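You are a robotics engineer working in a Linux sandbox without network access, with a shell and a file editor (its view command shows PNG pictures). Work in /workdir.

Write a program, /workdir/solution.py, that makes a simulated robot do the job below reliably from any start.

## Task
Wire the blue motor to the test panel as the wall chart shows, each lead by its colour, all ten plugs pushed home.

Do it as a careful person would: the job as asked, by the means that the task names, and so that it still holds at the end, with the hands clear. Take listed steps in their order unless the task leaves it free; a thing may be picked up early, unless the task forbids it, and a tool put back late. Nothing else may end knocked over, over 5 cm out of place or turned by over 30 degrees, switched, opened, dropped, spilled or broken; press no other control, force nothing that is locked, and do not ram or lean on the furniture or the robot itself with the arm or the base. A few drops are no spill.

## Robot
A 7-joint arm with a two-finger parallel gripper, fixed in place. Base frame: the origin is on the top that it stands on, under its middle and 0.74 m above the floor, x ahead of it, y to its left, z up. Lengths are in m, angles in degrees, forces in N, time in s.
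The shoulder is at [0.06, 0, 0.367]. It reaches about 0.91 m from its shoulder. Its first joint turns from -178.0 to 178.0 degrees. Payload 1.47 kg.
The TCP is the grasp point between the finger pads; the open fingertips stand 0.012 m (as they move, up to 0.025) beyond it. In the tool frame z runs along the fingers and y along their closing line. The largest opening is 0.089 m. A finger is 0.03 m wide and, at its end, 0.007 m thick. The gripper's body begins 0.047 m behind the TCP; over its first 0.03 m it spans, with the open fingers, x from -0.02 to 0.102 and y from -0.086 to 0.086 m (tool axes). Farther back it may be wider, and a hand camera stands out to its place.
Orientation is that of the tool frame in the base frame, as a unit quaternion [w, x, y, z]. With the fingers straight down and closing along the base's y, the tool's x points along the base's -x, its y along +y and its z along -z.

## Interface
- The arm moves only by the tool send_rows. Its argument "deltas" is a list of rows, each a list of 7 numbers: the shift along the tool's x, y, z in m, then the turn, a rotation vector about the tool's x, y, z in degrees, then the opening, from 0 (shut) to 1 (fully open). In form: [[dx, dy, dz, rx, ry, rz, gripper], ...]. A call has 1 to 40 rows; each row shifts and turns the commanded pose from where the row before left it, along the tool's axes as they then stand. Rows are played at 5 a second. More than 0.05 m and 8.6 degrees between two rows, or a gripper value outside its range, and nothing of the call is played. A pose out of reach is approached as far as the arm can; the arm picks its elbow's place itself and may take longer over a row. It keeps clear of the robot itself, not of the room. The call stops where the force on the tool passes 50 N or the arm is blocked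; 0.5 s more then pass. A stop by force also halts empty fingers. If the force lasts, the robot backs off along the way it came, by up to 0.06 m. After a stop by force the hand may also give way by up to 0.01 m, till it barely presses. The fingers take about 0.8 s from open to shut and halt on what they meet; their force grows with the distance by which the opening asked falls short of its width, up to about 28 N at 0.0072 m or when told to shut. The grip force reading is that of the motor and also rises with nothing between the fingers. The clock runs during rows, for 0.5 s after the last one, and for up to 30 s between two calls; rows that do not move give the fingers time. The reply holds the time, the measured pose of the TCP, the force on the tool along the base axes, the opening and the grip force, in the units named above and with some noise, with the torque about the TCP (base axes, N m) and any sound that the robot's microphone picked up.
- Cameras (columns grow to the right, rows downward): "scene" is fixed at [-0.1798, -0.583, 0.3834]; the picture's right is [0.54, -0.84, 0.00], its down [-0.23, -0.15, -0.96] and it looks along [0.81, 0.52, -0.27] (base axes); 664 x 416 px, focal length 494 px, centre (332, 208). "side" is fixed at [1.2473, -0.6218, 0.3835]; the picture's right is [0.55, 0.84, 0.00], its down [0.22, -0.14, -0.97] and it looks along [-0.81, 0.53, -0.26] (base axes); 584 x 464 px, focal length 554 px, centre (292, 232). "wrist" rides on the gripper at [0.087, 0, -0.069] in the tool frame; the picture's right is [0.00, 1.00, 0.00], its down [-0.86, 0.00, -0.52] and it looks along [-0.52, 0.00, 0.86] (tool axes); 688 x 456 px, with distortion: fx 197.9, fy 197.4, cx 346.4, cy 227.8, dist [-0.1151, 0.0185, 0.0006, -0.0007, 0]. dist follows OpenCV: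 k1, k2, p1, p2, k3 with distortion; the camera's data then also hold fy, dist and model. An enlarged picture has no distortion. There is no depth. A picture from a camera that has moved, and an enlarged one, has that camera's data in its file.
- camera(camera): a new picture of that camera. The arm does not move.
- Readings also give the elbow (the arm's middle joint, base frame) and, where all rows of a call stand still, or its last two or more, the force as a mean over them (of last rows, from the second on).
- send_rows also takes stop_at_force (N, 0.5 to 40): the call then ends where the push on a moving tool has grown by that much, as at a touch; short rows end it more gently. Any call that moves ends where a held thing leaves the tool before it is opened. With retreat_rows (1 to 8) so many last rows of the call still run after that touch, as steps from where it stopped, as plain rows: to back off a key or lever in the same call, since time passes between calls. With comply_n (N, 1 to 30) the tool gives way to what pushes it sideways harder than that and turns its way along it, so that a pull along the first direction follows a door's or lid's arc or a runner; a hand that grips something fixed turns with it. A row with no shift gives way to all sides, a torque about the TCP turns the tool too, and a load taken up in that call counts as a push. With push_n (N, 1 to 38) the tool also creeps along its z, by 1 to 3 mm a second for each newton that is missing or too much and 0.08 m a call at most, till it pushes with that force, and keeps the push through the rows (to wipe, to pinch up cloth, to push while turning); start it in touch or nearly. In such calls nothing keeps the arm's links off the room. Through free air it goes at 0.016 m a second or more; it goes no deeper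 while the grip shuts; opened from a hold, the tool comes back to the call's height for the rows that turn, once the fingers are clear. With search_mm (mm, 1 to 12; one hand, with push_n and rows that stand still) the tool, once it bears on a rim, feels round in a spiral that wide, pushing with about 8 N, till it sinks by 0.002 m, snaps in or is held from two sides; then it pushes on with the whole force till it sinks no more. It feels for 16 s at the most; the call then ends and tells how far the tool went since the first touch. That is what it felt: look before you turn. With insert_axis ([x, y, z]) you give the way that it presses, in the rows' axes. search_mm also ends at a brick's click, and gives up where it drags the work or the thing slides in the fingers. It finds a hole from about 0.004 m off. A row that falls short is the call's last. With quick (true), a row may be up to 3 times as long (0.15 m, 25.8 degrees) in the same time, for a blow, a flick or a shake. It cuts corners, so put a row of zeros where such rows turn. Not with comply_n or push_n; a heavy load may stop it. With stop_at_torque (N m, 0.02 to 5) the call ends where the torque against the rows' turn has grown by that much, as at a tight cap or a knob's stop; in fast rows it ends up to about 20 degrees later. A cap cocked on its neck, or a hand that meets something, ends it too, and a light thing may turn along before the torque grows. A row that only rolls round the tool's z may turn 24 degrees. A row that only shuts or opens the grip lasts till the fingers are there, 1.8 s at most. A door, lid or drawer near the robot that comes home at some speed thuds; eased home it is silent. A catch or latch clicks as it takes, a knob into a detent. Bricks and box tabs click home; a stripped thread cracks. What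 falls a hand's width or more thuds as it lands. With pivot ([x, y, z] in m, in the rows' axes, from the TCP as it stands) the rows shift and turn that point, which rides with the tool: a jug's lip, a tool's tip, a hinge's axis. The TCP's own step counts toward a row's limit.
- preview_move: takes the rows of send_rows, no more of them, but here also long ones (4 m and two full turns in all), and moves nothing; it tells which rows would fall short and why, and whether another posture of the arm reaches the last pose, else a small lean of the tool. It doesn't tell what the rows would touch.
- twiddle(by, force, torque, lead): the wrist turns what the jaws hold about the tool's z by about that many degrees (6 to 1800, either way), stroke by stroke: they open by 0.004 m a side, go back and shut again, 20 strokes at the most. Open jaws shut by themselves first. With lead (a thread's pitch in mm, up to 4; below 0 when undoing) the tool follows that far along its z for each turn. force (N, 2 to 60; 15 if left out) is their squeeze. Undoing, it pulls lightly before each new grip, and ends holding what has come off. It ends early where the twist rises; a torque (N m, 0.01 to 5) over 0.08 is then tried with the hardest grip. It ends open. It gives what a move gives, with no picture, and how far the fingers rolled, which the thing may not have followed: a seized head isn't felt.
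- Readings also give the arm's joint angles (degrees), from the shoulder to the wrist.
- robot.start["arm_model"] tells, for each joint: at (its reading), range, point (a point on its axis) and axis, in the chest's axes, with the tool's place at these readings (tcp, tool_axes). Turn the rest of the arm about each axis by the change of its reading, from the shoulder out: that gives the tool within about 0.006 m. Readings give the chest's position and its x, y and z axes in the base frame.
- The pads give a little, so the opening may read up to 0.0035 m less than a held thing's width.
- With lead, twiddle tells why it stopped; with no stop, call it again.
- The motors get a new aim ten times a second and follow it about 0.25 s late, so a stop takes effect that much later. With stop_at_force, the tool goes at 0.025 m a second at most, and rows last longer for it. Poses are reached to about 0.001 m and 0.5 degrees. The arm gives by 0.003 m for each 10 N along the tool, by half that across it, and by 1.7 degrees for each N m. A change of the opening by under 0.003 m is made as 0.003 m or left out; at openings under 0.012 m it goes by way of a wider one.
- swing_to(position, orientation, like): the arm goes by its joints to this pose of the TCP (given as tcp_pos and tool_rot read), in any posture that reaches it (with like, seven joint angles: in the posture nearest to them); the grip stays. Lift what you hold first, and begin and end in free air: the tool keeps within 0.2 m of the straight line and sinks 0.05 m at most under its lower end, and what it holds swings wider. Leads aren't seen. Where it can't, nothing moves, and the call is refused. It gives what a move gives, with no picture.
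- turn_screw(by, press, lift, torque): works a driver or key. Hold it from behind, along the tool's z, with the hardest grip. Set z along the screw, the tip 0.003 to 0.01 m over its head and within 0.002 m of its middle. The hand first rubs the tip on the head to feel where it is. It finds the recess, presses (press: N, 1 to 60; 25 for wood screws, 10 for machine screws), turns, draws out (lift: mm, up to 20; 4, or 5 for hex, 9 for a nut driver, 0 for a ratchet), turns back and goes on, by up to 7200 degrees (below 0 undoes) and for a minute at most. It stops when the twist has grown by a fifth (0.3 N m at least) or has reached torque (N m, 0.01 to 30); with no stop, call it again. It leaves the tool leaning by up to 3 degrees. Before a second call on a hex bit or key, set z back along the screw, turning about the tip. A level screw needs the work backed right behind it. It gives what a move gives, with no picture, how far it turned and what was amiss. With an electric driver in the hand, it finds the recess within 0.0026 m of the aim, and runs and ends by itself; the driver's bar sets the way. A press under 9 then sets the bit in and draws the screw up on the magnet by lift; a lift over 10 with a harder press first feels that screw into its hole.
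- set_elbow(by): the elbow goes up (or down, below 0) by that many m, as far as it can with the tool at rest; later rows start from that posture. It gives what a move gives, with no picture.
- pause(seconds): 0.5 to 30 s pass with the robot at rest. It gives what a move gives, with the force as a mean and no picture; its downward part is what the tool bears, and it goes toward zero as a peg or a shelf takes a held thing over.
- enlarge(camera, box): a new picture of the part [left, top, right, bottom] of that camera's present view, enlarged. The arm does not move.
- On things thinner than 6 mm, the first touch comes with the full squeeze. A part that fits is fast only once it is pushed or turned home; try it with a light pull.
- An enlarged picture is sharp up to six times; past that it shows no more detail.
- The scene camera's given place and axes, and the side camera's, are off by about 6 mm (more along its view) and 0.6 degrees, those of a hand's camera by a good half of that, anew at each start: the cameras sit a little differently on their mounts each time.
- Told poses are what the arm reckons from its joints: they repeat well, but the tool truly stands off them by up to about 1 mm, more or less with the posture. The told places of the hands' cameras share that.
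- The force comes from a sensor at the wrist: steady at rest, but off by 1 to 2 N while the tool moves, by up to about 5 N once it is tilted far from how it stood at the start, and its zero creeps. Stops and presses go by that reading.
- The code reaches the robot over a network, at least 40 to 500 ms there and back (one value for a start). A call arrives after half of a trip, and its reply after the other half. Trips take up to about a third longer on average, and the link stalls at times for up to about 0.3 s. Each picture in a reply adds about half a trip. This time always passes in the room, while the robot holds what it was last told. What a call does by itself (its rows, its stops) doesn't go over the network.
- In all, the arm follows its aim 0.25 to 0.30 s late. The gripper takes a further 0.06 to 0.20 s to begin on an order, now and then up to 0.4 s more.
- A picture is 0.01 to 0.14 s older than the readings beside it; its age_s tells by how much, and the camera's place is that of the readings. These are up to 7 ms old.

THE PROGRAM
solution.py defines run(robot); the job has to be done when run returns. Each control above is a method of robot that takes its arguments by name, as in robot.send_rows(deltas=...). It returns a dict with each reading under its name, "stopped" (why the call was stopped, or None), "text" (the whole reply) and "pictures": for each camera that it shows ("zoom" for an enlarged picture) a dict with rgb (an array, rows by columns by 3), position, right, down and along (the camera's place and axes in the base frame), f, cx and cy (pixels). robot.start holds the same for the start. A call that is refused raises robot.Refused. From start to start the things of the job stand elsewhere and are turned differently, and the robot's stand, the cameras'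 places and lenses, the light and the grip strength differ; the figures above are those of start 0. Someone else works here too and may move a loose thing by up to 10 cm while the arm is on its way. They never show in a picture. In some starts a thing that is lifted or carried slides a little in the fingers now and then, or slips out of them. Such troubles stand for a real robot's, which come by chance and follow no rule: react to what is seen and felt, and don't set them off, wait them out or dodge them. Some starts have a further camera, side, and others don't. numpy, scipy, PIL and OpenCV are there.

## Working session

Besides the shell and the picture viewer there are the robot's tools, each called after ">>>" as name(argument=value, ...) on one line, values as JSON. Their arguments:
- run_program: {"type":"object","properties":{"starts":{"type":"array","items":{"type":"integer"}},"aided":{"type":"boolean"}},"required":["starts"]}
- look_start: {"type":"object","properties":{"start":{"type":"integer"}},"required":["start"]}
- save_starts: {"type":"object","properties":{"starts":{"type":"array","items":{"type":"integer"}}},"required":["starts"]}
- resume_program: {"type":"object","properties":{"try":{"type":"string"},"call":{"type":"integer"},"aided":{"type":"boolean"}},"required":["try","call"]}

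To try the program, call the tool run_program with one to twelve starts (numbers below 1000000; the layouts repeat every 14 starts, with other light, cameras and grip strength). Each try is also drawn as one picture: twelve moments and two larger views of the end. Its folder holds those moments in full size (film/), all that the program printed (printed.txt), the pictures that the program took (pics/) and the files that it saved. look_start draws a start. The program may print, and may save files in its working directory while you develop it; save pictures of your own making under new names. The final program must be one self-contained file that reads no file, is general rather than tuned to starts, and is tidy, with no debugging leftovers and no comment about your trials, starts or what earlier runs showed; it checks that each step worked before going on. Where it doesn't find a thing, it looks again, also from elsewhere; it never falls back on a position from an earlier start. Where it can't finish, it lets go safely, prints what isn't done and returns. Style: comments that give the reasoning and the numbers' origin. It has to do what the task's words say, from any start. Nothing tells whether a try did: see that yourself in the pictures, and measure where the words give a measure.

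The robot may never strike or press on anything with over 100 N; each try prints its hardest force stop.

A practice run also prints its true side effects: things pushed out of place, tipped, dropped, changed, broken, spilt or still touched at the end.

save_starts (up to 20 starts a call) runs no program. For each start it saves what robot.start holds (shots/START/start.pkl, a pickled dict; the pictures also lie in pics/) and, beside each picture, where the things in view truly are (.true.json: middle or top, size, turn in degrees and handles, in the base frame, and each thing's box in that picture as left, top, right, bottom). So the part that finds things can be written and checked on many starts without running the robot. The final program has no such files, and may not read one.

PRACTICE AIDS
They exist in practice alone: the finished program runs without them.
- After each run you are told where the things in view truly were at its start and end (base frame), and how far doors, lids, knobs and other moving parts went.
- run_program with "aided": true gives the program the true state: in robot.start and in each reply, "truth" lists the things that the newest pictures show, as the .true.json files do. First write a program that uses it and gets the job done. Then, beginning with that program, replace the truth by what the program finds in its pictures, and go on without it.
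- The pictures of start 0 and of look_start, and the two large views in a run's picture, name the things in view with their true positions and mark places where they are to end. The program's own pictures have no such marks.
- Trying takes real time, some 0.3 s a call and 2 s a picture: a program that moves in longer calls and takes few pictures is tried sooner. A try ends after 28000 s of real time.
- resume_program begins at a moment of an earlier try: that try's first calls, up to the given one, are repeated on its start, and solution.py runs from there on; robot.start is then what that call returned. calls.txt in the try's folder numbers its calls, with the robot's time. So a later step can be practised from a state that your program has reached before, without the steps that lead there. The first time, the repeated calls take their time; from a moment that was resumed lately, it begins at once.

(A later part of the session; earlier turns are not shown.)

>>> run_program(starts=[16,17,18,19,20,21,22,23,24,25,26,27], aided=true)

```text
start 16: the program ran to its end; ended at 890 s after 441 calls; force stops 0; side effects: none; picture: runs/015_start16/film.png
truly, at the start (base frame, m): red test lead middle [0.334, -0.502, 0.003]; red plug middle [0.16, -0.347, 0.006], turned -180.0 degrees; red plug middle [0.508, -0.656, 0.006], turned -161.0 degrees; black test lead middle [0.259, -0.389, 0.003]; black plug middle [0.093, -0.226, 0.006], turned -161.0 degrees; black plug middle [0.424, -0.553, 0.006], turned -173.0 degrees; yellow test lead middle [0.372, -0.368, 0.004]; yellow plug middle [0.163, -0.266, 0.006], turned 62.0 degrees; yellow plug middle [0.554, -0.507, 0.006], turned -140.0 degrees; blue test lead middle [0.3, -0.288, 0.003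]; blue plug middle [0.109, -0.155, 0.006], turned 143.0 degrees; blue plug middle [0.491, -0.421, 0.006], turned -156.0 degrees; green test lead middle [0.39, -0.399, 0.003]; green plug middle [0.218, -0.245, 0.006], turned -131.0 degrees; green plug middle [0.564, -0.552, 0.006], turned -133.0 degrees; grey test panel middle [0.32, -0.156, 0.07], turned -37.0 degrees
truly, at the end (base frame, m): red test lead middle [0.316, -0.383, 0.037]; red plug middle [0.267, -0.225, 0.062], turned -12.0 degrees; red plug middle [0.494, -0.379, 0.062], turned -6.0 degrees; black test lead middle [0.352, -0.417, 0.03]; black plug middle [0.321, -0.266, 0.062], turned 87.0 degrees; black plug middle [0.519, -0.401, 0.062], turned -165.0 degrees; yellow test lead middle [0.284, -0.345, 0.036]; yellow plug middle [0.213, -0.184, 0.062], turned -37.0 degrees; yellow plug middle [0.468, -0.356, 0.062], turned -42.0 degrees; blue test lead middle [0.362, -0.404, 0.034]; blue plug middle [0.294, -0.246, 0.062], turned -51.0 degrees; blue plug middle [0.544, -0.424, 0.062], turned -41.0 degrees; green test lead middle [0.276, -0.356, 0.031]; green plug middle [0.24, -0.204, 0.062], turned 84.0 degrees; green plug middle [0.443, -0.334, 0.062], turned -152.0 degrees; grey test panel middle [0.32, -0.156, 0.07], turned -37.0 degrees
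All ten plugs are home.

start 17: the program ran to its end; ended at 823 s after 501 calls; force stops 0; side effects: none; picture: runs/015_start17/film.png
truly, at the start (base frame, m): red test lead middle [0.644, -0.147, 0.003]; red plug middle [0.411, -0.136, 0.006], turned -141.0 degrees; red plug middle [0.876, -0.157, 0.006], turned -122.0 degrees; black test lead middle [0.503, -0.103, 0.003]; black plug middle [0.273, -0.095, 0.006], turned -86.0 degrees; black plug middle [0.735, -0.124, 0.006], turned 76.0 degrees; yellow test lead middle [0.592, -0.05, 0.004]; yellow plug middle [0.362, -0.072, 0.006], turned -90.0 degrees; yellow plug middle [0.824, -0.041, 0.006], turned -164.0 degrees; blue test lead middle [0.51, -0.068, 0.004]; blue plug middle [0.291, -0.14, 0.006], turned 93.0 degrees; blue plug middle [0.74, -0.032, 0.006], turned -78.0 degrees; green test lead middle [0.642, 0.012, 0.003]; green plug middle [0.411, -0.014, 0.006], turned -141.0 degrees; green plug middle [0.874, 0.039, 0.006], turned -104.0 degrees; grey test panel middle [0.402, 0.119, 0.07], turned 8.0 degrees
truly, at the end (base frame, m): red test lead middle [0.557, -0.073, 0.034]; red plug middle [0.414, 0.033, 0.062], turned 39.0 degrees; red plug middle [0.681, 0.028, 0.062], turned -117.0 degrees; black test lead middle [0.603, -0.07, 0.029]; black plug middle [0.482, 0.042, 0.062], turned 172.0 degrees; black plug middle [0.715, 0.032, 0.062], turned -95.0 degrees; yellow test lead middle [0.515, -0.057, 0.029]; yellow plug middle [0.347, 0.023, 0.062], turned 8.0 degrees; yellow plug middle [0.647, 0.024, 0.062], turned -12.0 degrees; blue test lead middle [0.591, -0.045, 0.03]; blue plug middle [0.448, 0.038, 0.062], turned 175.0 degrees; blue plug middle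 [0.748, 0.036, 0.062], turned -173.0 degrees; green test lead middle [0.525, -0.065, 0.029]; green plug middle [0.381, 0.028, 0.062], turned -151.0 degrees; green plug middle [0.614, 0.02, 0.062], turned -173.0 degrees; rewound blue motor middle [0.668, 0.126, 0.07], turned 7.0 degrees
All ten plugs are home.

start 18: the program ran to its end; ended at 790 s after 463 calls; force stops 0; side effects: none; picture: runs/015_start18/film.png
truly, at the start (base frame, m): red test lead middle [0.501, 0.375, 0.003]; red plug middle [0.342, 0.205, 0.006], turned -92.0 degrees; red plug middle [0.66, 0.545, 0.006], turned -73.0 degrees; black test lead middle [0.283, 0.309, 0.004]; black plug middle [0.163, 0.116, 0.007], turned -45.0 degrees; black plug middle [0.384, 0.517, 0.006], turned 144.0 degrees; yellow test lead middle [0.46, 0.417, 0.003]; yellow plug middle [0.288, 0.26, 0.006], turned -77.0 degrees; yellow plug middle [0.632, 0.574, 0.006], turned -112.0 degrees; blue test lead middle [0.344, 0.366, 0.004]; blue plug middle [0.168, 0.215, 0.006], turned -77.0 degrees; blue plug middle [0.519, 0.519, 0.006], turned -53.0 degrees; green test lead middle [0.388, 0.464, 0.003]; green plug middle [0.218, 0.308, 0.006], turned -40.0 degrees; green plug middle [0.562, 0.618, 0.006], turned -48.0 degrees; grey test panel middle [0.147, 0.445, 0.07], turned 37.0 degrees
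truly, at the end (base frame, m): red test lead middle [0.351, 0.389, 0.036]; red plug middle [0.199, 0.376, 0.062], turned 53.0 degrees; red plug middle [0.374, 0.57, 0.062], turned -95.0 degrees; black test lead middle [0.393, 0.416, 0.029]; black plug middle [0.253, 0.416, 0.062], turned 157.0 degrees; black plug middle [0.402, 0.589, 0.062], turned -132.0 degrees; yellow test lead middle [0.308, 0.368, 0.044]; yellow plug middle [0.145, 0.335, 0.062], turned 139.0 degrees; yellow plug middle [0.344, 0.554, 0.062], turned -128.0 degrees; blue test lead middle [0.381, 0.422, 0.033]; blue plug middle [0.226, 0.396, 0.062], turned 48.0 degrees; blue plug middle [0.432, 0.606, 0.062], turned 30.0 degrees; green test lead middle [0.313, 0.362, 0.031]; green plug middle [0.172, 0.355, 0.062], turned 74.0 degrees; green plug middle [0.315, 0.537, 0.062], turned 30.0 degrees; grey test panel middle [0.147, 0.445, 0.07], turned 37.0 degrees
All ten plugs are home.

start 19: the program ran to its end; ended at 2099 s after 1152 calls; force stops 0; side effects: none; picture: runs/015_start19/film.png
truly, at the start (base frame, m): red test lead middle [0.5, 0.349, 0.003]; red plug middle [0.329, 0.191, 0.006], turned 165.0 degrees; red plug middle [0.672, 0.506, 0.006], turned -90.0 degrees; black test lead middle [0.394, 0.281, 0.003]; black plug middle [0.236, 0.11, 0.006], turned -70.0 degrees; black plug middle [0.553, 0.452, 0.006], turned -80.0 degrees; yellow test lead middle [0.475, 0.43, 0.003]; yellow plug middle [0.316, 0.259, 0.006], turned -71.0 degrees; yellow plug middle [0.634, 0.601, 0.006], turned -104.0 degrees; blue test lead middle [0.316, 0.331, 0.003]; blue plug middle [0.161, 0.158, 0.006], turned -134.0 degrees; blue plug middle [0.471, 0.505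, 0.006], turned -72.0 degrees; green test lead middle [0.343, 0.421, 0.003]; green plug middle [0.181, 0.253, 0.006], turned -101.0 degrees; green plug middle [0.505, 0.589, 0.006], turned -64.0 degrees; grey test panel middle [0.124, 0.364, 0.07], turned 38.0 degrees
truly, at the end (base frame, m): red test lead middle [0.34, 0.33, 0.035]; red plug middle [0.178, 0.296, 0.062], turned -141.0 degrees; red plug middle [0.366, 0.502, 0.062], turned -136.0 degrees; black test lead middle [0.382, 0.356, 0.03]; black plug middle [0.232, 0.338, 0.062], turned 52.0 degrees; black plug middle [0.39, 0.526, 0.062], turned -3.0 degrees; yellow test lead middle [0.427, 0.363, 0.019]; yellow plug middle [0.334, 0.195, 0.008], turned 123.0 degrees; yellow plug middle [0.342, 0.478, 0.062], turned -129.0 degrees; blue test lead middle [0.37, 0.373, 0.03]; blue plug middle [0.205, 0.317, 0.062], turned 39.0 degrees; blue plug middle [0.415, 0.55, 0.062], turned 38.0 degrees; green test lead middle [0.332, 0.348, 0.032]; green plug middle [0.186, 0.25, 0.007], turned 130.0 degrees; green plug middle [0.317, 0.455, 0.062], turned 38.0 degrees; grey test panel middle [0.124, 0.364, 0.07], turned 38.0 degrees
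Not done: the green plug at the panel, the yellow plug at the panel.

start 20: the program ran to its end; ended at 753 s after 457 calls; force stops 0; side effects: none; picture: runs/015_start20/film.png
truly, at the start (base frame, m): red test lead middle [0.593, -0.264, 0.003]; red plug middle [0.36, -0.257, 0.006], turned -140.0 degrees; red plug middle [0.826, -0.27, 0.006], turned -121.0 degrees; black test lead middle [0.46, -0.217, 0.003]; black plug middle [0.227, -0.221, 0.006], turned -115.0 degrees; black plug middle [0.693, -0.212, 0.006], turned -127.0 degrees; yellow test lead middle [0.549, -0.168, 0.003]; yellow plug middle [0.317, -0.187, 0.006], turned -113.0 degrees; yellow plug middle [0.782, -0.15, 0.006], turned -147.0 degrees; blue test lead middle [0.459, -0.054, 0.003]; blue plug middle [0.226, -0.058, 0.006], turned 179.0 degrees; blue plug middle [0.692, -0.049, 0.006], turned -119.0 degrees; green test lead middle [0.644, -0.142, 0.003]; green plug middle [0.412, -0.154, 0.006], turned -144.0 degrees; green plug middle [0.877, -0.129, 0.006], turned -107.0 degrees; grey test panel middle [0.389, 0.03, 0.07], turned 3.0 degrees
truly, at the end (base frame, m): red test lead middle [0.522, -0.132, 0.035]; red plug middle [0.394, -0.057, 0.062], turned 101.0 degrees; red plug middle [0.634, 0.008, 0.062], turned -92.0 degrees; black test lead middle [0.564, -0.132, 0.029]; black plug middle [0.461, -0.053, 0.062], turned 19.0 degrees; black plug middle [0.668, 0.007, 0.062], turned -1.0 degrees; yellow test lead middle [0.476, -0.126, 0.037]; yellow plug middle [0.326, -0.061, 0.062], turned 158.0 degrees; yellow plug middle [0.6, 0.008, 0.062], turned 179.0 degrees; blue test lead middle [0.573, -0.121, 0.029]; blue plug middle [0.428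, -0.055, 0.062], turned 70.0 degrees; blue plug middle [0.702, 0.007, 0.062], turned -89.0 degrees; green test lead middle [0.477, -0.137, 0.033]; green plug middle [0.36, -0.059, 0.062], turned 52.0 degrees; green plug middle [0.566, 0.009, 0.062], turned -25.0 degrees; grey test panel middle [0.389, 0.03, 0.07], turned 3.0 degrees
All ten plugs are home.

start 21: the program ran to its end; ended at 1132 s after 606 calls; force stops 0; side effects: none; picture: runs/015_start21/film.png
truly, at the start (base frame, m): red test lead middle [0.286, -0.498, 0.003]; red plug middle [0.113, -0.343, 0.006], turned 180.0 degrees; red plug middle [0.46, -0.654, 0.006], turned -161.0 degrees; black test lead middle [0.22, -0.395, 0.003]; black plug middle [0.05, -0.236, 0.006], turned -160.0 degrees; black plug middle [0.39, -0.554, 0.006], turned -171.0 degrees; yellow test lead middle [0.363, -0.459, 0.003]; yellow plug middle [0.196, -0.297, 0.006], turned -162.0 degrees; yellow plug middle [0.531, -0.621, 0.006], turned 165.0 degrees; blue test lead middle [0.311, -0.325, 0.003]; blue plug middle [0.154, -0.152, 0.006], turned 130.0 degrees; blue plug middle [0.468, -0.497, 0.006], turned -168.0 degrees; green test lead middle [0.391, -0.377, 0.003]; green plug middle [0.246, -0.194, 0.006], turned 161.0 degrees; green plug middle [0.536, -0.559, 0.006], turned -162.0 degrees; grey test panel middle [0.384, -0.152, 0.07], turned -51.0 degrees
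truly, at the end (base frame, m): red test lead middle [0.308, -0.36, 0.031]; red plug middle [0.317, -0.207, 0.062], turned 4.0 degrees; red plug middle [0.477, -0.401, 0.062], turned 118.0 degrees; black test lead middle [0.324, -0.383, 0.03]; black plug middle [0.36, -0.26, 0.062], turned -26.0 degrees; black plug middle [0.491, -0.432, 0.062], turned 123.0 degrees; yellow test lead middle [0.293, -0.324, 0.029]; yellow plug middle [0.274, -0.155, 0.062], turned -50.0 degrees; yellow plug middle [0.463, -0.37, 0.062], turned -107.0 degrees; blue test lead middle [0.34, -0.382, 0.029]; blue plug middle [0.339, -0.233, 0.062], turned 124.0 degrees; blue plug middle [0.505, -0.463, 0.062], turned -65.0 degrees; green test lead middle [0.325, -0.34, 0.03]; green plug middle [0.296, -0.181, 0.062], turned -33.0 degrees; green plug middle [0.448, -0.339, 0.062], turned -64.0 degrees; grey test panel middle [0.384, -0.152, 0.07], turned -51.0 degrees
All ten plugs are home.

start 22: the program ran to its end; ended at 805 s after 411 calls; force stops 0; side effects: none; picture: runs/015_start22/film.png
truly, at the start (base frame, m): red test lead middle [0.549, -0.232, 0.004]; red plug middle [0.324, -0.29, 0.006], turned 109.0 degrees; red plug middle [0.78, -0.22, 0.006], turned -94.0 degrees; black test lead middle [0.464, -0.227, 0.003]; black plug middle [0.232, -0.244, 0.006], turned 170.0 degrees; black plug middle [0.692, -0.186, 0.007], turned 19.0 degrees; yellow test lead middle [0.596, -0.165, 0.003]; yellow plug middle [0.364, -0.188, 0.006], turned -122.0 degrees; yellow plug middle [0.828, -0.142, 0.006], turned -152.0 degrees; blue test lead middle [0.421, -0.16, 0.003]; blue plug middle [0.188, -0.166, 0.006], turned -166.0 degrees; blue plug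 middle [0.653, -0.141, 0.006], turned -113.0 degrees; green test lead middle [0.564, -0.095, 0.003]; green plug middle [0.331, -0.103, 0.006], turned -145.0 degrees; green plug middle [0.797, -0.086, 0.006], turned -108.0 degrees; grey test panel middle [0.35, 0.042, 0.07], turned 5.0 degrees
truly, at the end (base frame, m): red test lead middle [0.499, -0.165, 0.036]; red plug middle [0.358, -0.045, 0.062], turned 5.0 degrees; red plug middle [0.622, -0.081, 0.062], turned 2.0 degrees; black test lead middle [0.531, -0.166, 0.033]; black plug middle [0.426, -0.039, 0.062], turned 119.0 degrees; black plug middle [0.656, -0.08, 0.062], turned -19.0 degrees; yellow test lead middle [0.451, -0.158, 0.038]; yellow plug middle [0.29, -0.051, 0.062], turned 6.0 degrees; yellow plug middle [0.588, -0.083, 0.062], turned -3.0 degrees; blue test lead middle [0.545, -0.151, 0.031]; blue plug middle [0.392, -0.042, 0.062], turned 67.0 degrees; blue plug middle [0.69, -0.078, 0.062], turned -26.0 degrees; green test lead middle [0.466, -0.151, 0.031]; green plug middle [0.324, -0.048, 0.062], turned -1.0 degrees; green plug middle [0.554, -0.085, 0.062], turned 4.0 degrees; rewound blue motor middle [0.616, 0.018, 0.07], turned 3.0 degrees
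All ten plugs are home.

start 23: the program ran to its end; ended at 1070 s after 595 calls; force stops 0; side effects: none; picture: runs/015_start23/film.png
truly, at the start (base frame, m): red test lead middle [0.301, -0.521, 0.003]; red plug middle [0.138, -0.355, 0.006], turned 176.0 degrees; red plug middle [0.465, -0.687, 0.006], turned -165.0 degrees; black test lead middle [0.239, -0.387, 0.003]; black plug middle [0.072, -0.224, 0.006], turned 172.0 degrees; black plug middle [0.39, -0.563, 0.006], turned 152.0 degrees; yellow test lead middle [0.351, -0.472, 0.003]; yellow plug middle [0.192, -0.302, 0.006], turned -170.0 degrees; yellow plug middle [0.509, -0.643, 0.006], turned 153.0 degrees; blue test lead middle [0.353, -0.353, 0.003]; blue plug middle [0.22, -0.162, 0.006], turned 73.0 degrees; blue plug middle [0.487, -0.544, 0.006], turned -170.0 degrees; green test lead middle [0.479, -0.388, 0.003]; green plug middle [0.308, -0.231, 0.006], turned 145.0 degrees; green plug middle [0.663, -0.531, 0.006], turned -165.0 degrees; grey test panel middle [0.37, -0.148, 0.07], turned -45.0 degrees
truly, at the end (base frame, m): red test lead middle [0.306, -0.373, 0.033]; red plug middle [0.308, -0.209, 0.062], turned 11.0 degrees; red plug middle [0.474, -0.405, 0.061], turned -102.0 degrees; black test lead middle [0.338, -0.413, 0.03]; black plug middle [0.356, -0.257, 0.062], turned -29.0 degrees; black plug middle [0.496, -0.433, 0.062], turned 161.0 degrees; yellow test lead middle [0.291, -0.334, 0.029]; yellow plug middle [0.26, -0.161, 0.062], turned -44.0 degrees; yellow plug middle [0.461, -0.374, 0.062], turned -76.0 degrees; blue test lead middle [0.345, -0.405, 0.031]; blue plug middle [0.332, -0.233, 0.062], turned 109.0 degrees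; blue plug middle [0.513, -0.462, 0.062], turned -83.0 degrees; green test lead middle [0.276, -0.332, 0.029]; green plug middle [0.284, -0.185, 0.062], turned 133.0 degrees; green plug middle [0.443, -0.345, 0.062], turned -60.0 degrees; grey test panel middle [0.37, -0.148, 0.07], turned -45.0 degrees
All ten plugs are home.

start 24: the program ran to its end; ended at 715 s after 471 calls; force stops 0; side effects: none; picture: runs/015_start24/film.png
truly, at the start (base frame, m): red test lead middle [0.453, 0.177, 0.003]; red plug middle [0.686, 0.178, 0.006], turned 42.0 degrees; red plug middle [0.22, 0.177, 0.006], turned 60.0 degrees; black test lead middle [0.632, 0.091, 0.003]; black plug middle [0.856, 0.031, 0.006], turned 72.0 degrees; black plug middle [0.409, 0.153, 0.006], turned -105.0 degrees; yellow test lead middle [0.452, 0.131, 0.003]; yellow plug middle [0.685, 0.124, 0.006], turned 19.0 degrees; yellow plug middle [0.219, 0.14, 0.006], turned 27.0 degrees; blue test lead middle [0.63, 0.098, 0.004]; blue plug middle [0.86, 0.133, 0.006], turned 86.0 degrees; blue plug middle [0.4, 0.083, 0.006], turned -90.0 degrees; green test lead middle [0.431, -0.027, 0.003]; green plug middle [0.661, 0.009, 0.006], turned 42.0 degrees; green plug middle [0.201, -0.065, 0.006], turned 79.0 degrees; rewound blue motor middle [0.428, -0.129, 0.07], turned 168.0 degrees
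truly, at the end (base frame, m): red test lead middle [0.574, 0.054, 0.034]; red plug middle [0.714, -0.065, 0.062], turned 47.0 degrees; red plug middle [0.449, -0.032, 0.062], turned 44.0 degrees; black test lead middle [0.546, 0.056, 0.029]; black plug middle [0.647, -0.077, 0.062], turned -33.0 degrees; black plug middle [0.415, -0.025, 0.062], turned 160.0 degrees; yellow test lead middle [0.627, 0.05, 0.033]; yellow plug middle [0.781, -0.053, 0.062], turned -170.0 degrees; yellow plug middle [0.482, -0.04, 0.062], turned 3.0 degrees; blue test lead middle [0.54, 0.052, 0.031]; blue plug middle [0.681, -0.071, 0.062], turned -157.0 degrees; blue plug middle [0.382, -0.017, 0.062], turned 0.0 degrees; green test lead middle [0.608, 0.048, 0.029]; green plug middle [0.748, -0.059, 0.062], turned -150.0 degrees; green plug middle [0.515, -0.047, 0.062], turned 167.0 degrees; rewound blue motor middle [0.428, -0.129, 0.07], turned 167.0 degrees
All ten plugs are home.

start 25: the program ran to its end; ended at 879 s after 513 calls; force stops 0; side effects: none; picture: runs/015_start25/film.png
truly, at the start (base frame, m): red test lead middle [0.624, -0.24, 0.003]; red plug middle [0.392, -0.247, 0.006], turned -137.0 degrees; red plug middle [0.857, -0.233, 0.006], turned -118.0 degrees; black test lead middle [0.437, -0.196, 0.003]; black plug middle [0.204, -0.189, 0.006], turned -118.0 degrees; black plug middle [0.67, -0.204, 0.006], turned -130.0 degrees; yellow test lead middle [0.658, -0.098, 0.003]; yellow plug middle [0.441, -0.039, 0.006], turned -101.0 degrees; yellow plug middle [0.871, -0.157, 0.006], turned -92.0 degrees; blue test lead middle [0.479, -0.152, 0.003]; blue plug middle [0.246, -0.153, 0.006], turned 170.0 degrees; blue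 plug middle [0.712, -0.152, 0.006], turned -112.0 degrees; green test lead middle [0.562, -0.1, 0.004]; green plug middle [0.332, -0.066, 0.006], turned -172.0 degrees; green plug middle [0.793, -0.122, 0.006], turned -82.0 degrees; grey test panel middle [0.408, 0.102, 0.07], turned 0.0 degrees
truly, at the end (base frame, m): red test lead middle [0.531, -0.123, 0.036]; red plug middle [0.409, 0.015, 0.062], turned 52.0 degrees; red plug middle [0.669, -0.058, 0.062], turned -45.0 degrees; black test lead middle [0.574, -0.127, 0.03]; black plug middle [0.477, 0.015, 0.062], turned 3.0 degrees; black plug middle [0.703, -0.058, 0.062], turned -99.0 degrees; yellow test lead middle [0.481, -0.115, 0.037]; yellow plug middle [0.341, 0.014, 0.062], turned 159.0 degrees; yellow plug middle [0.636, -0.058, 0.062], turned 0.0 degrees; blue test lead middle [0.575, -0.104, 0.026]; blue plug middle [0.443, 0.015, 0.062], turned 21.0 degrees; blue plug middle [0.737, -0.057, 0.062], turned -147.0 degrees; green test lead middle [0.511, -0.108, 0.029]; green plug middle [0.375, 0.014, 0.062], turned 0.0 degrees; green plug middle [0.601, -0.058, 0.062], turned -9.0 degrees; rewound blue motor middle [0.668, 0.041, 0.07], turned 0.0 degrees
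All ten plugs are home.

start 26: the program ran to its end; ended at 2153 s after 1191 calls; force stops 0; side effects: none; picture: runs/015_start26/film.png
truly, at the start (base frame, m): red test lead middle [0.499, 0.269, 0.003]; red plug middle [0.342, 0.096, 0.006], turned -91.0 degrees; red plug middle [0.655, 0.442, 0.006], turned -72.0 degrees; black test lead middle [0.414, 0.298, 0.004]; black plug middle [0.243, 0.14, 0.006], turned -85.0 degrees; black plug middle [0.567, 0.472, 0.007], turned 59.0 degrees; yellow test lead middle [0.512, 0.391, 0.003]; yellow plug middle [0.329, 0.246, 0.006], turned -79.0 degrees; yellow plug middle [0.694, 0.536, 0.006], turned -150.0 degrees; blue test lead middle [0.333, 0.383, 0.003]; blue plug middle [0.186, 0.202, 0.006], turned -131.0 degrees; blue plug middle [0.48, 0.564, 0.006], turned -70.0 degrees; green test lead middle [0.37, 0.508, 0.003]; green plug middle [0.217, 0.332, 0.006], turned -98.0 degrees; green plug middle [0.523, 0.684, 0.006], turned -61.0 degrees; grey test panel middle [0.13, 0.461, 0.07], turned 51.0 degrees
truly, at the end (base frame, m): red test lead middle [0.371, 0.399, 0.037]; red plug middle [0.197, 0.406, 0.062], turned 86.0 degrees; red plug middle [0.398, 0.552, 0.062], turned -42.0 degrees; black test lead middle [0.404, 0.375, 0.017]; black plug middle [0.276, 0.191, 0.006], turned 136.0 degrees; black plug middle [0.422, 0.576, 0.062], turned -129.0 degrees; yellow test lead middle [0.337, 0.371, 0.037]; yellow plug middle [0.154, 0.353, 0.062], turned 82.0 degrees; yellow plug middle [0.373, 0.528, 0.062], turned -72.0 degrees; blue test lead middle [0.381, 0.442, 0.031]; blue plug middle [0.219, 0.432, 0.062], turned -128.0 degrees; blue plug middle [0.446, 0.6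, 0.062], turned -135.0 degrees; green test lead middle [0.349, 0.387, 0.028]; green plug middle [0.176, 0.379, 0.062], turned 64.0 degrees; green plug middle [0.349, 0.505, 0.062], turned 45.0 degrees; rewound blue motor middle [0.327, 0.622, 0.07], turned 45.0 degrees
Not done: the black plug at the panel.

start 27: the program ran to its end; ended at 1061 s after 540 calls; force stops 0; side effects: none; picture: runs/015_start27/film.png
truly, at the start (base frame, m): red test lead middle [0.46, 0.181, 0.003]; red plug middle [0.292, 0.019, 0.006], turned -95.0 degrees; red plug middle [0.628, 0.342, 0.006], turned -76.0 degrees; black test lead middle [0.422, 0.207, 0.003]; black plug middle [0.258, 0.041, 0.006], turned -71.0 degrees; black plug middle [0.587, 0.372, 0.006], turned -83.0 degrees; yellow test lead middle [0.461, 0.299, 0.003]; yellow plug middle [0.31, 0.121, 0.006], turned -68.0 degrees; yellow plug middle [0.612, 0.476, 0.006], turned -102.0 degrees; blue test lead middle [0.359, 0.253, 0.003]; blue plug middle [0.201, 0.082, 0.006], turned -134.0 degrees; blue plug middle [0.517, 0.425, 0.006], turned -73.0 degrees; green test lead middle [0.412, 0.346, 0.003]; green plug middle [0.254, 0.174, 0.006], turned -100.0 degrees; green plug middle [0.568, 0.518, 0.006], turned -63.0 degrees; grey test panel middle [0.209, 0.331, 0.07], turned 44.0 degrees
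truly, at the end (base frame, m): red test lead middle [0.436, 0.279, 0.037]; red plug middle [0.269, 0.268, 0.062], turned 61.0 degrees; red plug middle [0.456, 0.444, 0.062], turned 47.0 degrees; black test lead middle [0.468, 0.31, 0.029]; black plug middle [0.318, 0.315, 0.062], turned 55.0 degrees; black plug middle [0.478, 0.469, 0.062], turned 47.0 degrees; yellow test lead middle [0.398, 0.258, 0.033]; yellow plug middle [0.22, 0.221, 0.062], turned 45.0 degrees; yellow plug middle [0.433, 0.419, 0.062], turned -5.0 degrees; blue test lead middle [0.45, 0.32, 0.032]; blue plug middle [0.294, 0.291, 0.062], turned 52.0 degrees; blue plug middle [0.501, 0.494, 0.062], turned 47.0 degrees; green test lead middle [0.416, 0.265, 0.035]; green plug middle [0.245, 0.244, 0.062], turned 44.0 degrees; green plug middle [0.41, 0.394, 0.062], turned 48.0 degrees; grey test panel middle [0.209, 0.331, 0.07], turned 44.0 degrees
All ten plugs are home.
```

```bash
cd /workdir && cp -r src dev/src_v3
grep -v "letters\|ring\|\] in " runs/015_start19/log.txt | cut -c1-170 | head -120
```

```text
[18 t20] nudge panel [0]
[23 t30] nudged [0.2374 0.33   0.0671] [ 0.1 -0.8  0.1]
[27 t40] relocated panel [-0.0003 -0.0005  0.062 ] 0.0
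[27 t40] nudge panel [0]
[32 t51] nudged [0.2372 0.3295 0.0667] [ 0.4 -1.2 -0.2]
[36 t61] relocated panel [ 0.0001 -0.0003  0.062 ] -0.0
[36 t61] nudge panel [0]
[41 t72] nudged [0.2377 0.33   0.0677] [ 0.3 -1.2 -0.4]
[45 t81] relocated panel [0.0002 0.0001 0.062 ] -0.1
[48 t85] order ['green', 'blue', 'yellow', 'black', 'red']
[48 t85] yellow Drag plug [0.317 0.26 ] [-0.078 -0.078] -22 
[64 t118] the green plug at the motor Pick
[73 t131] picked roll 175 lean 6 bank 0 skew 12 gap 0.0132 lower -0.0006
[89 t160] push 3 2.9:3 4.9:3 5.5:5 6.2:7 7.4:10 8.0:11 10.7:11* 11.8:12 11.8:15
[95 t170] the blue plug at the motor Pick
[104 t184] picked roll 182 lean 6 bank 0 skew 0 gap 0.0129 lower 0.0003
[123 t210] push 3 0.5:5 4.6:4 6.0:5 6.6:7 7.3:9 7.8:11 8.2:13 8.6:14 9.5:16 12.0:16* 13.2:18 13.3:20
[129 t221] the blue plug at the panel Pick
[138 t233] picked roll 17 lean 6 bank 0 skew 0 gap 0.0129 lower -0.0004
[157 t259] push 3 0.9:9 4.6:6 6.0:7 6.7:11 7.4:16 8.2:19 11.3:16* 12.7:20 12.7:25
[163 t269] the yellow plug at the motor Pick
[172 t281] picked roll 177 lean 6 bank 0 skew 0 gap 0.0132 lower -0.0
[190 t311] push 3 0.9:7 5.1:4 5.9:6 6.3:8 7.0:11 7.5:13 8.1:15 8.5:17 12.8:15* 12.8:19 12.8:21
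[196 t321] yellow Drag plug [0.254 0.183] [-0.021 -0.021] -1 
[214 t354] yellow Drag plug [0.233 0.161] [-0.026  0.015] -41 
[231 t385] yellow Drag plug [0.207 0.175] [ 0.021 -0.021] 24 
[247 t415] yellow Drag plug [0.228 0.153] [-0.021  0.021] -17 
[263 t444] yellow Drag cable [0.28  0.202] [ 0.025 -0.043] 0 
[279 t474] yellow Drag plug [0.25  0.138] [-0.021  0.021] -8 
[285 t483] TROUBLE the fingers came down on something
[290 t495] yellow Drag plug [0.25  0.137] [-0.021  0.021] -7 
[296 t504] TROUBLE the fingers came down on something
[301 t516] yellow Drag cable [0.275 0.15 ] [-0.021  0.021] -14 
[307 t527] TROUBLE the fingers came down on something
[312 t540] the black plug at the motor Pick
[321 t554] picked roll 176 lean 6 bank 0 skew 0 gap 0.0129 lower -0.0002
[341 t582] push 3 0.7:7 3.8:5 5.9:6 6.4:9 6.8:11 7.1:13 7.6:15 8.2:17 10.4:17 12.7:17* 12.7:19 12.7:22
[347 t594] red Drag cable [0.598 0.443] [-0.025  0.043] 0 
[363 t625] red Drag cable [0.575 0.482] [ 0.035 -0.035] 0 
[379 t656] red Drag cable [0.579 0.423] [-0.025  0.043] 0 
[395 t689] red Drag plug [0.342 0.216] [-0.106 -0.028] -54 HIGH
[411 t728] the black plug at the panel Pick
[421 t744] picked roll -16 lean 6 bank 0 skew 0 gap 0.0132 lower -0.0005
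[437 t770] push 3 2.7:5 4.7:5 6.2:8 6.6:10 7.6:13 8.3:17 11.1:15* 12.4:19 12.5:23
[443 t781] the red plug at the panel Pick
[452 t793] picked roll 38 lean 6 bank 0 skew 0 gap 0.0129 lower -0.0005
[469 t816] push 3 3.3:5 5.3:4 6.4:8 7.2:12 7.8:15 8.5:19 12.5:16* 12.5:20 12.6:25
[475 t827] the red plug at the motor Pick
[484 t839] picked roll 175 lean 6 bank 0 skew 12 gap 0.0132 lower -0.0005
[501 t866] push 3 3.5:3 5.3:4 6.0:6 6.9:7 7.8:9 11.2:9* 11.8:10 11.8:14
[507 t876] yellow Drag cable [0.238 0.223] [ 0.095 -0.055] 0 
[524 t909] yellow Drag cable [0.295 0.176] [-0.013  0.048] 0 
[540 t939] yellow Drag plug [0.257 0.164] [ 0.   -0.03] -34 
[558 t975] yellow Drag cable [0.308 0.194] [0.05 0.  ] 0 
[574 t1004] yellow Drag plug [0.283 0.13 ] [-0.029  0.008] -34 
[591 t1036] yellow Drag cable [0.337 0.193] [0.   0.05] 0 
[607 t1065] yellow Drag plug [0.289 0.183] [-0.008 -0.029] -31 
[625 t1101] yellow Drag plug [0.281 0.156] [-0.026 -0.015] -33 
[642 t1134] yellow Drag cable [0.357 0.197] [0.   0.05] 0 
[658 t1164] yellow Drag cable [0.312 0.228] [ 0.048 -0.013] 0 
[674 t1194] yellow Drag plug [0.302 0.154] [-0.03  0.  ] -32 
[691 t1225] yellow Drag cable [0.31  0.204] [-0.008 -0.029] -5 
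[707 t1255] yellow Drag cable [0.381 0.212] [0.   0.05] 0 
[724 t1288] yellow Drag cable [0.336 0.228] [ 0.048 -0.013] 0 
[740 t1318] yellow Drag plug [0.332 0.186] [-0.029 -0.008] 5 
[756 t1347] yellow Drag cable [0.399 0.226] [0.   0.05] 0 
[773 t1380] yellow Drag cable [0.335 0.229] [-0.008 -0.029] 3 
[790 t1412] yellow Drag cable [0.335 0.208] [-0.021 -0.021] 7 
[806 t1442] yellow Drag cable [0.361 0.221] [0.043 0.025] 0 
[823 t1476] yellow Drag cable [0.405 0.246] [0.013 0.048] 0 
[839 t1507] yellow Drag cable [0.375 0.243] [-0.021 -0.021] 2 
[855 t1537] yellow Drag cable [0.36  0.228] [-0.021 -0.021] 10 
[871 t1567] yellow Drag plug [0.291 0.178] [-0.021 -0.021] 1 
[887 t1596] yellow Drag plug [0.277 0.161] [-0.026 -0.015] -7 
[903 t1626] yellow Drag plug [0.245 0.134] [-0.015  0.026] -15 
[919 t1656] yellow Drag plug [0.229 0.157] [-0.021  0.021] -8 
[935 t1684] yellow Drag plug [0.218 0.176] [ 0.015 -0.026] 33 
[951 t1714] yellow Drag cable [0.384 0.267] [0.043 0.025] 0 
[967 t1745] yellow Drag plug [0.254 0.164] [-0.015 -0.026] 13 
[983 t1774] yellow Drag cable [0.408 0.276] [0.043 0.025] 0 
[1000 t1808] yellow Drag plug [0.312 0.18 ] [-0.026 -0.015] 8 
[1016 t1837] yellow Drag cable [0.428 0.283] [0.043 0.025] 0 
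[1033 t1870] yellow Drag cable [0.359 0.199] [-0.029 -0.008] 4 
[1049 t1901] yellow Drag cable [0.427 0.256] [0.   0.05] 0 
[1066 t1933] yellow Drag cable [0.426 0.308] [0.05 0.  ] 0 
[1083 t1966] yellow Drag cable [0.45  0.279] [-0.013  0.048] 0 
[1100 t1998] yellow Drag plug [0.366 0.248] [-0.015 -0.026] -7 
[1117 t2031] yellow Drag plug [0.336 0.206] [-0.021 -0.021] -4 
[1134 t2063] yellow Drag cable [0.464 0.305] [-0.013  0.048] 0 
```

```bash
cd /workdir && grep -v "letters\|ring\|\] in " runs/015_start26/log.txt | cut -c1-150 | head -130
```

```text
[16 t17] nudge panel [4]
[21 t28] nudged [0.1615 0.3455 0.0672] [ 0.5 -0.3  0. ]
[25 t38] relocated panel [0.0003 0.0013 0.062 ] 0.3
[25 t38] nudge panel [4]
[30 t49] nudged [0.1618 0.3459 0.0669] [-0.1  0.2  0. ]
[34 t60] relocated panel [-0.0002 -0.0015  0.062 ] -0.3
[34 t60] nudge panel [4]
[39 t71] nudged [0.1619 0.3459 0.067 ] [ 0.1 -0.4  0.6]
[43 t82] relocated panel [0.0003 0.     0.062 ] 0.0
[46 t86] order ['green', 'blue', 'black', 'yellow', 'red']
[46 t86] the green plug at the panel Pick
[55 t99] picked roll 15 lean 6 bank 0 skew 0 gap 0.0127 lower -0.0003
[70 t121] push 3 2.3:3 4.9:4 5.4:6 6.5:9 8.4:10 10.9:10* 11.2:13 11.2:17
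[76 t132] green Drag RAKE [0.429 0.56 ] [ 0.04  -0.069] 0 
[88 t156] the green plug at the motor Pick
[97 t170] picked roll 142 lean 6 bank 0 skew 0 gap 0.0127 lower -0.0006
[115 t198] push 3 0.6:8 5.6:6 6.1:8 6.9:10 7.4:13 7.6:16 7.9:17 8.3:19 12.7:17* 12.7:20 12.9:23
[121 t208] the blue plug at the panel Pick
[130 t221] picked roll 7 lean 6 bank 0 skew 0 gap 0.0127 lower 0.0001
[151 t254] push 3 2.1:5 4.3:6 5.6:7 6.2:10 7.1:13 7.5:15 8.0:19 10.7:17 12.0:19* 12.0:22 12.1:25
[157 t265] the blue plug at the motor Pick
[167 t278] picked roll 173 lean 6 bank 0 skew 12 gap 0.0132 lower 0.0007
[186 t304] push 3 5.0:5 5.4:6 5.9:8 6.5:11 6.6:12 7.0:15 7.8:17 8.2:18 12.7:17* 12.7:20 12.8:22
[192 t315] the black plug at the motor Pick
[201 t328] picked roll 166 lean 6 bank 0 skew 0 gap 0.0127 lower -0.0001
[226 t361] push 3 0.9:7 1.3:8 1.6:10 6.6:8 7.0:10 7.5:13 7.8:15 8.1:18 8.1:20 8.2:22 9.3:23 9.5:26 13.9:23* 14.0:26 14.1:28
[232 t372] black Drag plug [0.286 0.191] [-0.026  0.015] -21 
[249 t403] black Drag plug [0.259 0.208] [-0.026  0.015] -16 
[265 t433] black Drag plug [0.234 0.224] [-0.021  0.021] -16 
[281 t462] black Drag plug [0.211 0.246] [-0.015  0.026] -17 
[297 t490] black Drag plug [0.195 0.273] [ 0.   -0.03] 19 
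[313 t518] black Drag cable [0.236 0.271] [ 0.026 -0.015] 18 
[329 t548] black Drag cable [0.261 0.259] [-0.021  0.021] -22 
[345 t577] black Drag plug [0.18  0.257] [ 0.015 -0.026] 19 
[361 t605] the yellow plug at the panel Pick
[370 t620] picked roll 3 lean 6 bank 0 skew 0 gap 0.0127 lower 0.0008
[385 t646] push 3 2.1:5 3.6:7 4.3:11 5.4:14 5.9:16 9.5:14* 9.9:18 10.0:23
[391 t656] the yellow plug at the motor Pick
[400 t669] picked roll 176 lean 6 bank 0 skew 12 gap 0.0132 lower -0.0003
[420 t698] push 3 2.3:3 4.5:4 5.1:5 6.3:7 6.9:9 7.5:11 8.7:12 11.2:12* 11.9:14 12.1:17
[426 t708] the red plug at the motor Pick
[435 t721] picked roll 168 lean 6 bank 0 skew 0 gap 0.0132 lower -0.0001
[451 t750] push 3 3.8:3 5.3:4 5.8:6 6.2:8 6.9:10 7.8:12 11.7:10* 11.7:13 11.7:15
[457 t761] the red plug at the panel Pick
[467 t776] picked roll -49 lean 6 bank 0 skew 0 gap 0.0127 lower 0.0003
[487 t811] push 3 0.8:8 4.9:5 6.2:7 6.7:10 7.6:14 8.1:17 8.6:19 12.5:18* 12.5:21 12.6:24
[493 t822] black Drag plug [0.194 0.233] [ 0.026 -0.015] 16 
[509 t853] black Drag plug [0.238 0.247] [ 0.021 -0.021] 6 
[526 t886] black Drag plug [0.242 0.197] [-0.026  0.015] -23 
[543 t918] black Drag plug [0.214 0.213] [-0.021  0.021] -20 
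[559 t948] black Drag cable [0.273 0.277] [ 0.048 -0.013] 0 
[575 t978] black Drag plug [0.259 0.233] [ 0.015 -0.026] 27 
[592 t1009] black Drag plug [0.279 0.216] [-0.026  0.015] -18 
[609 t1040] black Drag cable [0.288 0.262] [ 0.048 -0.013] 0 
[625 t1070] black Drag cable [0.319 0.236] [-0.029  0.008] -5 
[641 t1100] black Drag cable [0.312 0.263] [ 0.048 -0.013] 0 
[657 t1130] black Drag plug [0.304 0.21 ] [ 0.021 -0.021] 30 
[674 t1162] black Drag plug [0.319 0.181] [-0.029  0.008] -21 
[691 t1194] black Drag cable [0.337 0.249] [-0.035  0.035] 0 
[708 t1227] black Drag plug [0.27  0.236] [ 0.021 -0.021] 1 
[726 t1260] black Drag plug [0.274 0.186] [-0.026  0.015] -24 
[743 t1293] black Drag cable [0.293 0.242] [-0.026  0.015] -12 
[759 t1322] black Drag cable [0.31  0.283] [ 0.048 -0.013] 0 
[775 t1352] black Drag cable [0.35  0.265] [ 0.048 -0.013] 0 
[791 t1381] black Drag cable [0.361 0.237] [-0.026 -0.015] 8 
[807 t1411] black Drag cable [0.373 0.257] [-0.025  0.043] 0 
[823 t1442] black Drag plug [0.293 0.219] [ 0.008 -0.029] 2 
[841 t1476] black Drag cable [0.364 0.288] [0.05 0.  ] 0 
[859 t1510] black Drag plug [0.326 0.21 ] [-0.021 -0.021] 1 
[876 t1544] black Drag cable [0.389 0.273] [-0.035  0.035] 0 
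[894 t1579] black Drag cable [0.33  0.275] [ 0.048 -0.013] 0 
[912 t1614] black Drag cable [0.398 0.295] [ 0.048 -0.013] 0 
[930 t1652] black Drag plug [0.356 0.209] [-0.029 -0.008] -3 
[946 t1682] black Drag cable [0.391 0.246] [-0.057  0.057] 0 
[962 t1714] black Drag cable [0.336 0.299] [ 0.035 -0.035] 0 
[978 t1745] black Drag plug [0.318 0.238] [ 0.   -0.03] 25 
[995 t1777] black Drag cable [0.413 0.321] [0.048 0.013] 0 
[1013 t1811] black Drag cable [0.416 0.281] [ 0.043 -0.025] 0 
[1029 t1842] black Drag plug [0.379 0.221] [-0.029 -0.008] 4 
[1045 t1871] black Drag cable [0.418 0.251] [-0.057  0.057] 0 
[1061 t1903] black Drag cable [0.39  0.321] [ 0.035 -0.035] 0 
[1077 t1935] black Drag cable [0.44  0.298] [0.048 0.013] 0 
[1095 t1968] black Drag cable [0.464 0.293] [ 0.048 -0.013] 0 
[1111 t1999] black Drag cable [0.458 0.258] [-0.03  0.  ] 0 
[1127 t2030] black Drag cable [0.437 0.263] [-0.029 -0.008] 9 
[1143 t2060] black Drag plug [0.354 0.229] [-0.021 -0.021] 4 
[1159 t2090] black Drag plug [0.333 0.208] [-0.026 -0.015] -2 
[1175 t2121] black Drag plug [0.294 0.184] [-0.03  0.  ] -11 
```

```bash
cd /workdir && sed -n 18,28p runs/015_start19/trace.txt | cut -c1-420; echo; sed -n 16,23p runs/015_start26/trace.txt | cut -c1-420
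```

```text
18 enlarge {'camera': 'wrist', 'box': [225, 148, 468, 290]} 0 t None None F None gap None J None   []
19 send_rows {} 1 t 21.5 [0.3113, 0.3591, 0.3995] F [0.1, -0.1, -0.3] gap 0.0 J [37.5, -6.8, -1.1, 118.4, 38.3, 78.1, 70.0]   []
20 swing_to {'position': [0.2436806493115401, 0.32314142514381644, 0.24], 'orientation': [np.float64(-0.07529863495344373), np.float64(0.8874025789669893), np.float64(-0.4270397794534961), np.float64(-0.1564730174221544)], 'like': [51.74141535537988, -13.783651351830436, -0.0, 149.05450919771053, 28.802564177406985, 43.77972686501972, 82.30424386341278]} 0 t 22.9 [0.2434, 0.3234, 0.2398] F [0.0, 0.2, -0.1] gap 0.0 J 
21 send_rows {} 3 t 24.1 [0.244, 0.3229, 0.1271] F [-0.1, -0.1, 0.2] gap 0.0 J [52.6, 5.8, 3.1, 150.5, 48.6, 25.5, 62.4]   []
22 send_rows {'stop_at_force': 5} 2 t 27.1 [0.2436, 0.3227, 0.0668] F [0.3, -0.3, -0.1] gap 0.0 J [50.0, 18.9, 8.0, 146.4, 64.6, 18.1, 46.4]   []
23 send_rows {'stop_at_force': 40} 12 t 30.3 [0.2374, 0.33, 0.0671] F [0.1, -0.8, 0.1] gap 0.0 J [52.8, 19.0, 8.0, 146.5, 62.4, 15.8, 52.6] STOP stopped in row 12: the force on the tool changed by as much as was asked; the commanded pose now lies on the row's line, as far along as the tool got []
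24 send_rows {} 2 t 31.4 [0.249, 0.3151, 0.0683] F [0.1, -0.1, 0.0] gap 0.0 J [50.7, 18.0, 7.0, 147.4, 62.0, 17.0, 50.1]   []
25 send_rows {'stop_at_force': 5} 5 t 38.9 [0.2466, 0.3186, 0.2409] F [-0.1, -0.5, 0.2] gap 0.0 J [49.4, -14.7, 2.4, 149.5, 26.9, 43.7, 85.3]   []
26 swing_to {'position': [0.241043177878543, 0.21553573832638773, 0.24543793841232536], 'orientation': [np.float64(-0.07529863495344365), np.float64(0.8874025789669894), np.float64(-0.42703977945349564), np.float64(-0.1564730174221544)], 'like': [36.521440503739804, -31.752501119459733, -0.0, 161.36154489705677, 25.044447085333477, 53.89504513402415, 72.39072907281397]} 0 t 40.0 [0.2411, 0.215, 0.2458] F [0.1, 0.0, 0
27 enlarge {'camera': 'wrist', 'box': [166, 151, 526, 264]} 0 t None None F None gap None J None   []
28 send_rows {} 1 t 42.3 [0.2412, 0.2154, 0.2458] F [0.0, 0.1, 0.1] gap 0.0 J [35.2, -31.7, 1.4, 161.2, 25.7, 54.3, 72.1]   []

16 enlarge {'camera': 'wrist', 'box': [225, 148, 467, 289]} 0 t None None F None gap None J None   []
17 send_rows {} 1 t 19.1 [0.341, 0.4441, 0.3998] F [0.0, -0.3, -0.3] gap 0.0 J [39.9, 10.5, 2.3, 98.3, 37.6, 80.1, 72.1]   []
18 swing_to {'position': [0.16877321450244856, 0.3402712998667887, 0.24], 'orientation': [np.float64(-0.05811897913686595), np.float64(0.9280108540099955), np.float64(-0.329609109753649), np.float64(-0.16363335195226655)], 'like': [63.191956948047235, -16.686463366097836, -0.0, 151.6492030848009, 28.548772543438304, 44.28010233581542, 81.82165508623507]} 0 t 20.9 [0.1686, 0.3405, 0.24] F [0.2, 0.2, -0.1] gap 0.0 J [6
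19 send_rows {} 3 t 22.2 [0.1686, 0.3399, 0.1265] F [0.0, 0.1, -0.2] gap 0.0 J [65.4, 3.9, 2.1, 152.9, 49.1, 25.7, 61.3]   []
20 send_rows {'stop_at_force': 5} 2 t 25.2 [0.1688, 0.3397, 0.0668] F [-0.2, 0.3, 0.0] gap 0.0 J [63.0, 17.5, 6.9, 148.6, 66.2, 18.5, 44.3]   []
21 send_rows {'stop_at_force': 40} 12 t 28.3 [0.1615, 0.3455, 0.0672] F [0.5, -0.3, 0.0] gap 0.0 J [67.5, 17.5, 5.5, 148.5, 65.9, 16.4, 49.3] STOP stopped in row 12: the force on the tool changed by as much as was asked; the commanded pose now lies on the row's line, as far along as the tool got []
22 send_rows {} 2 t 29.4 [0.1757, 0.3333, 0.0678] F [-0.1, 0.7, 0.2] gap 0.0 J [65.4, 16.8, 4.3, 149.4, 65.2, 17.5, 46.9]   []
23 send_rows {'stop_at_force': 5} 5 t 36.9 [0.1728, 0.3371, 0.2409] F [0.0, 0.3, -0.2] gap 0.0 J [62.2, -17.3, 1.0, 151.8, 26.3, 44.2, 85.1]   []
```

```bash
cd /workdir && python dev/replay.py 2 900 015_start19:48,196,507 015_start26:46,232,297
```

```text
015_start19 48 gbykr ('drag', 'yellow', 0.013, 0.024, 0.016, -22) 2.5
015_start19 196 gbykr ('drag', 'yellow', 0.013, 0.024, 0.016, -1) 1.6
015_start19 507 gbykr ('drag', 'yellow', 0.007, 0.012, 0.016, 0) 1.1
015_start26 46 gbkyr the green plug at the panel 2.1
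015_start26 232 gbkyr ('drag', 'black', 0.013, 0.024, 0.016, -21) 1.3
015_start26 297 gbkyr ('drag', 'black', 0.013, 0.024, 0.016, 19) 1.4
```

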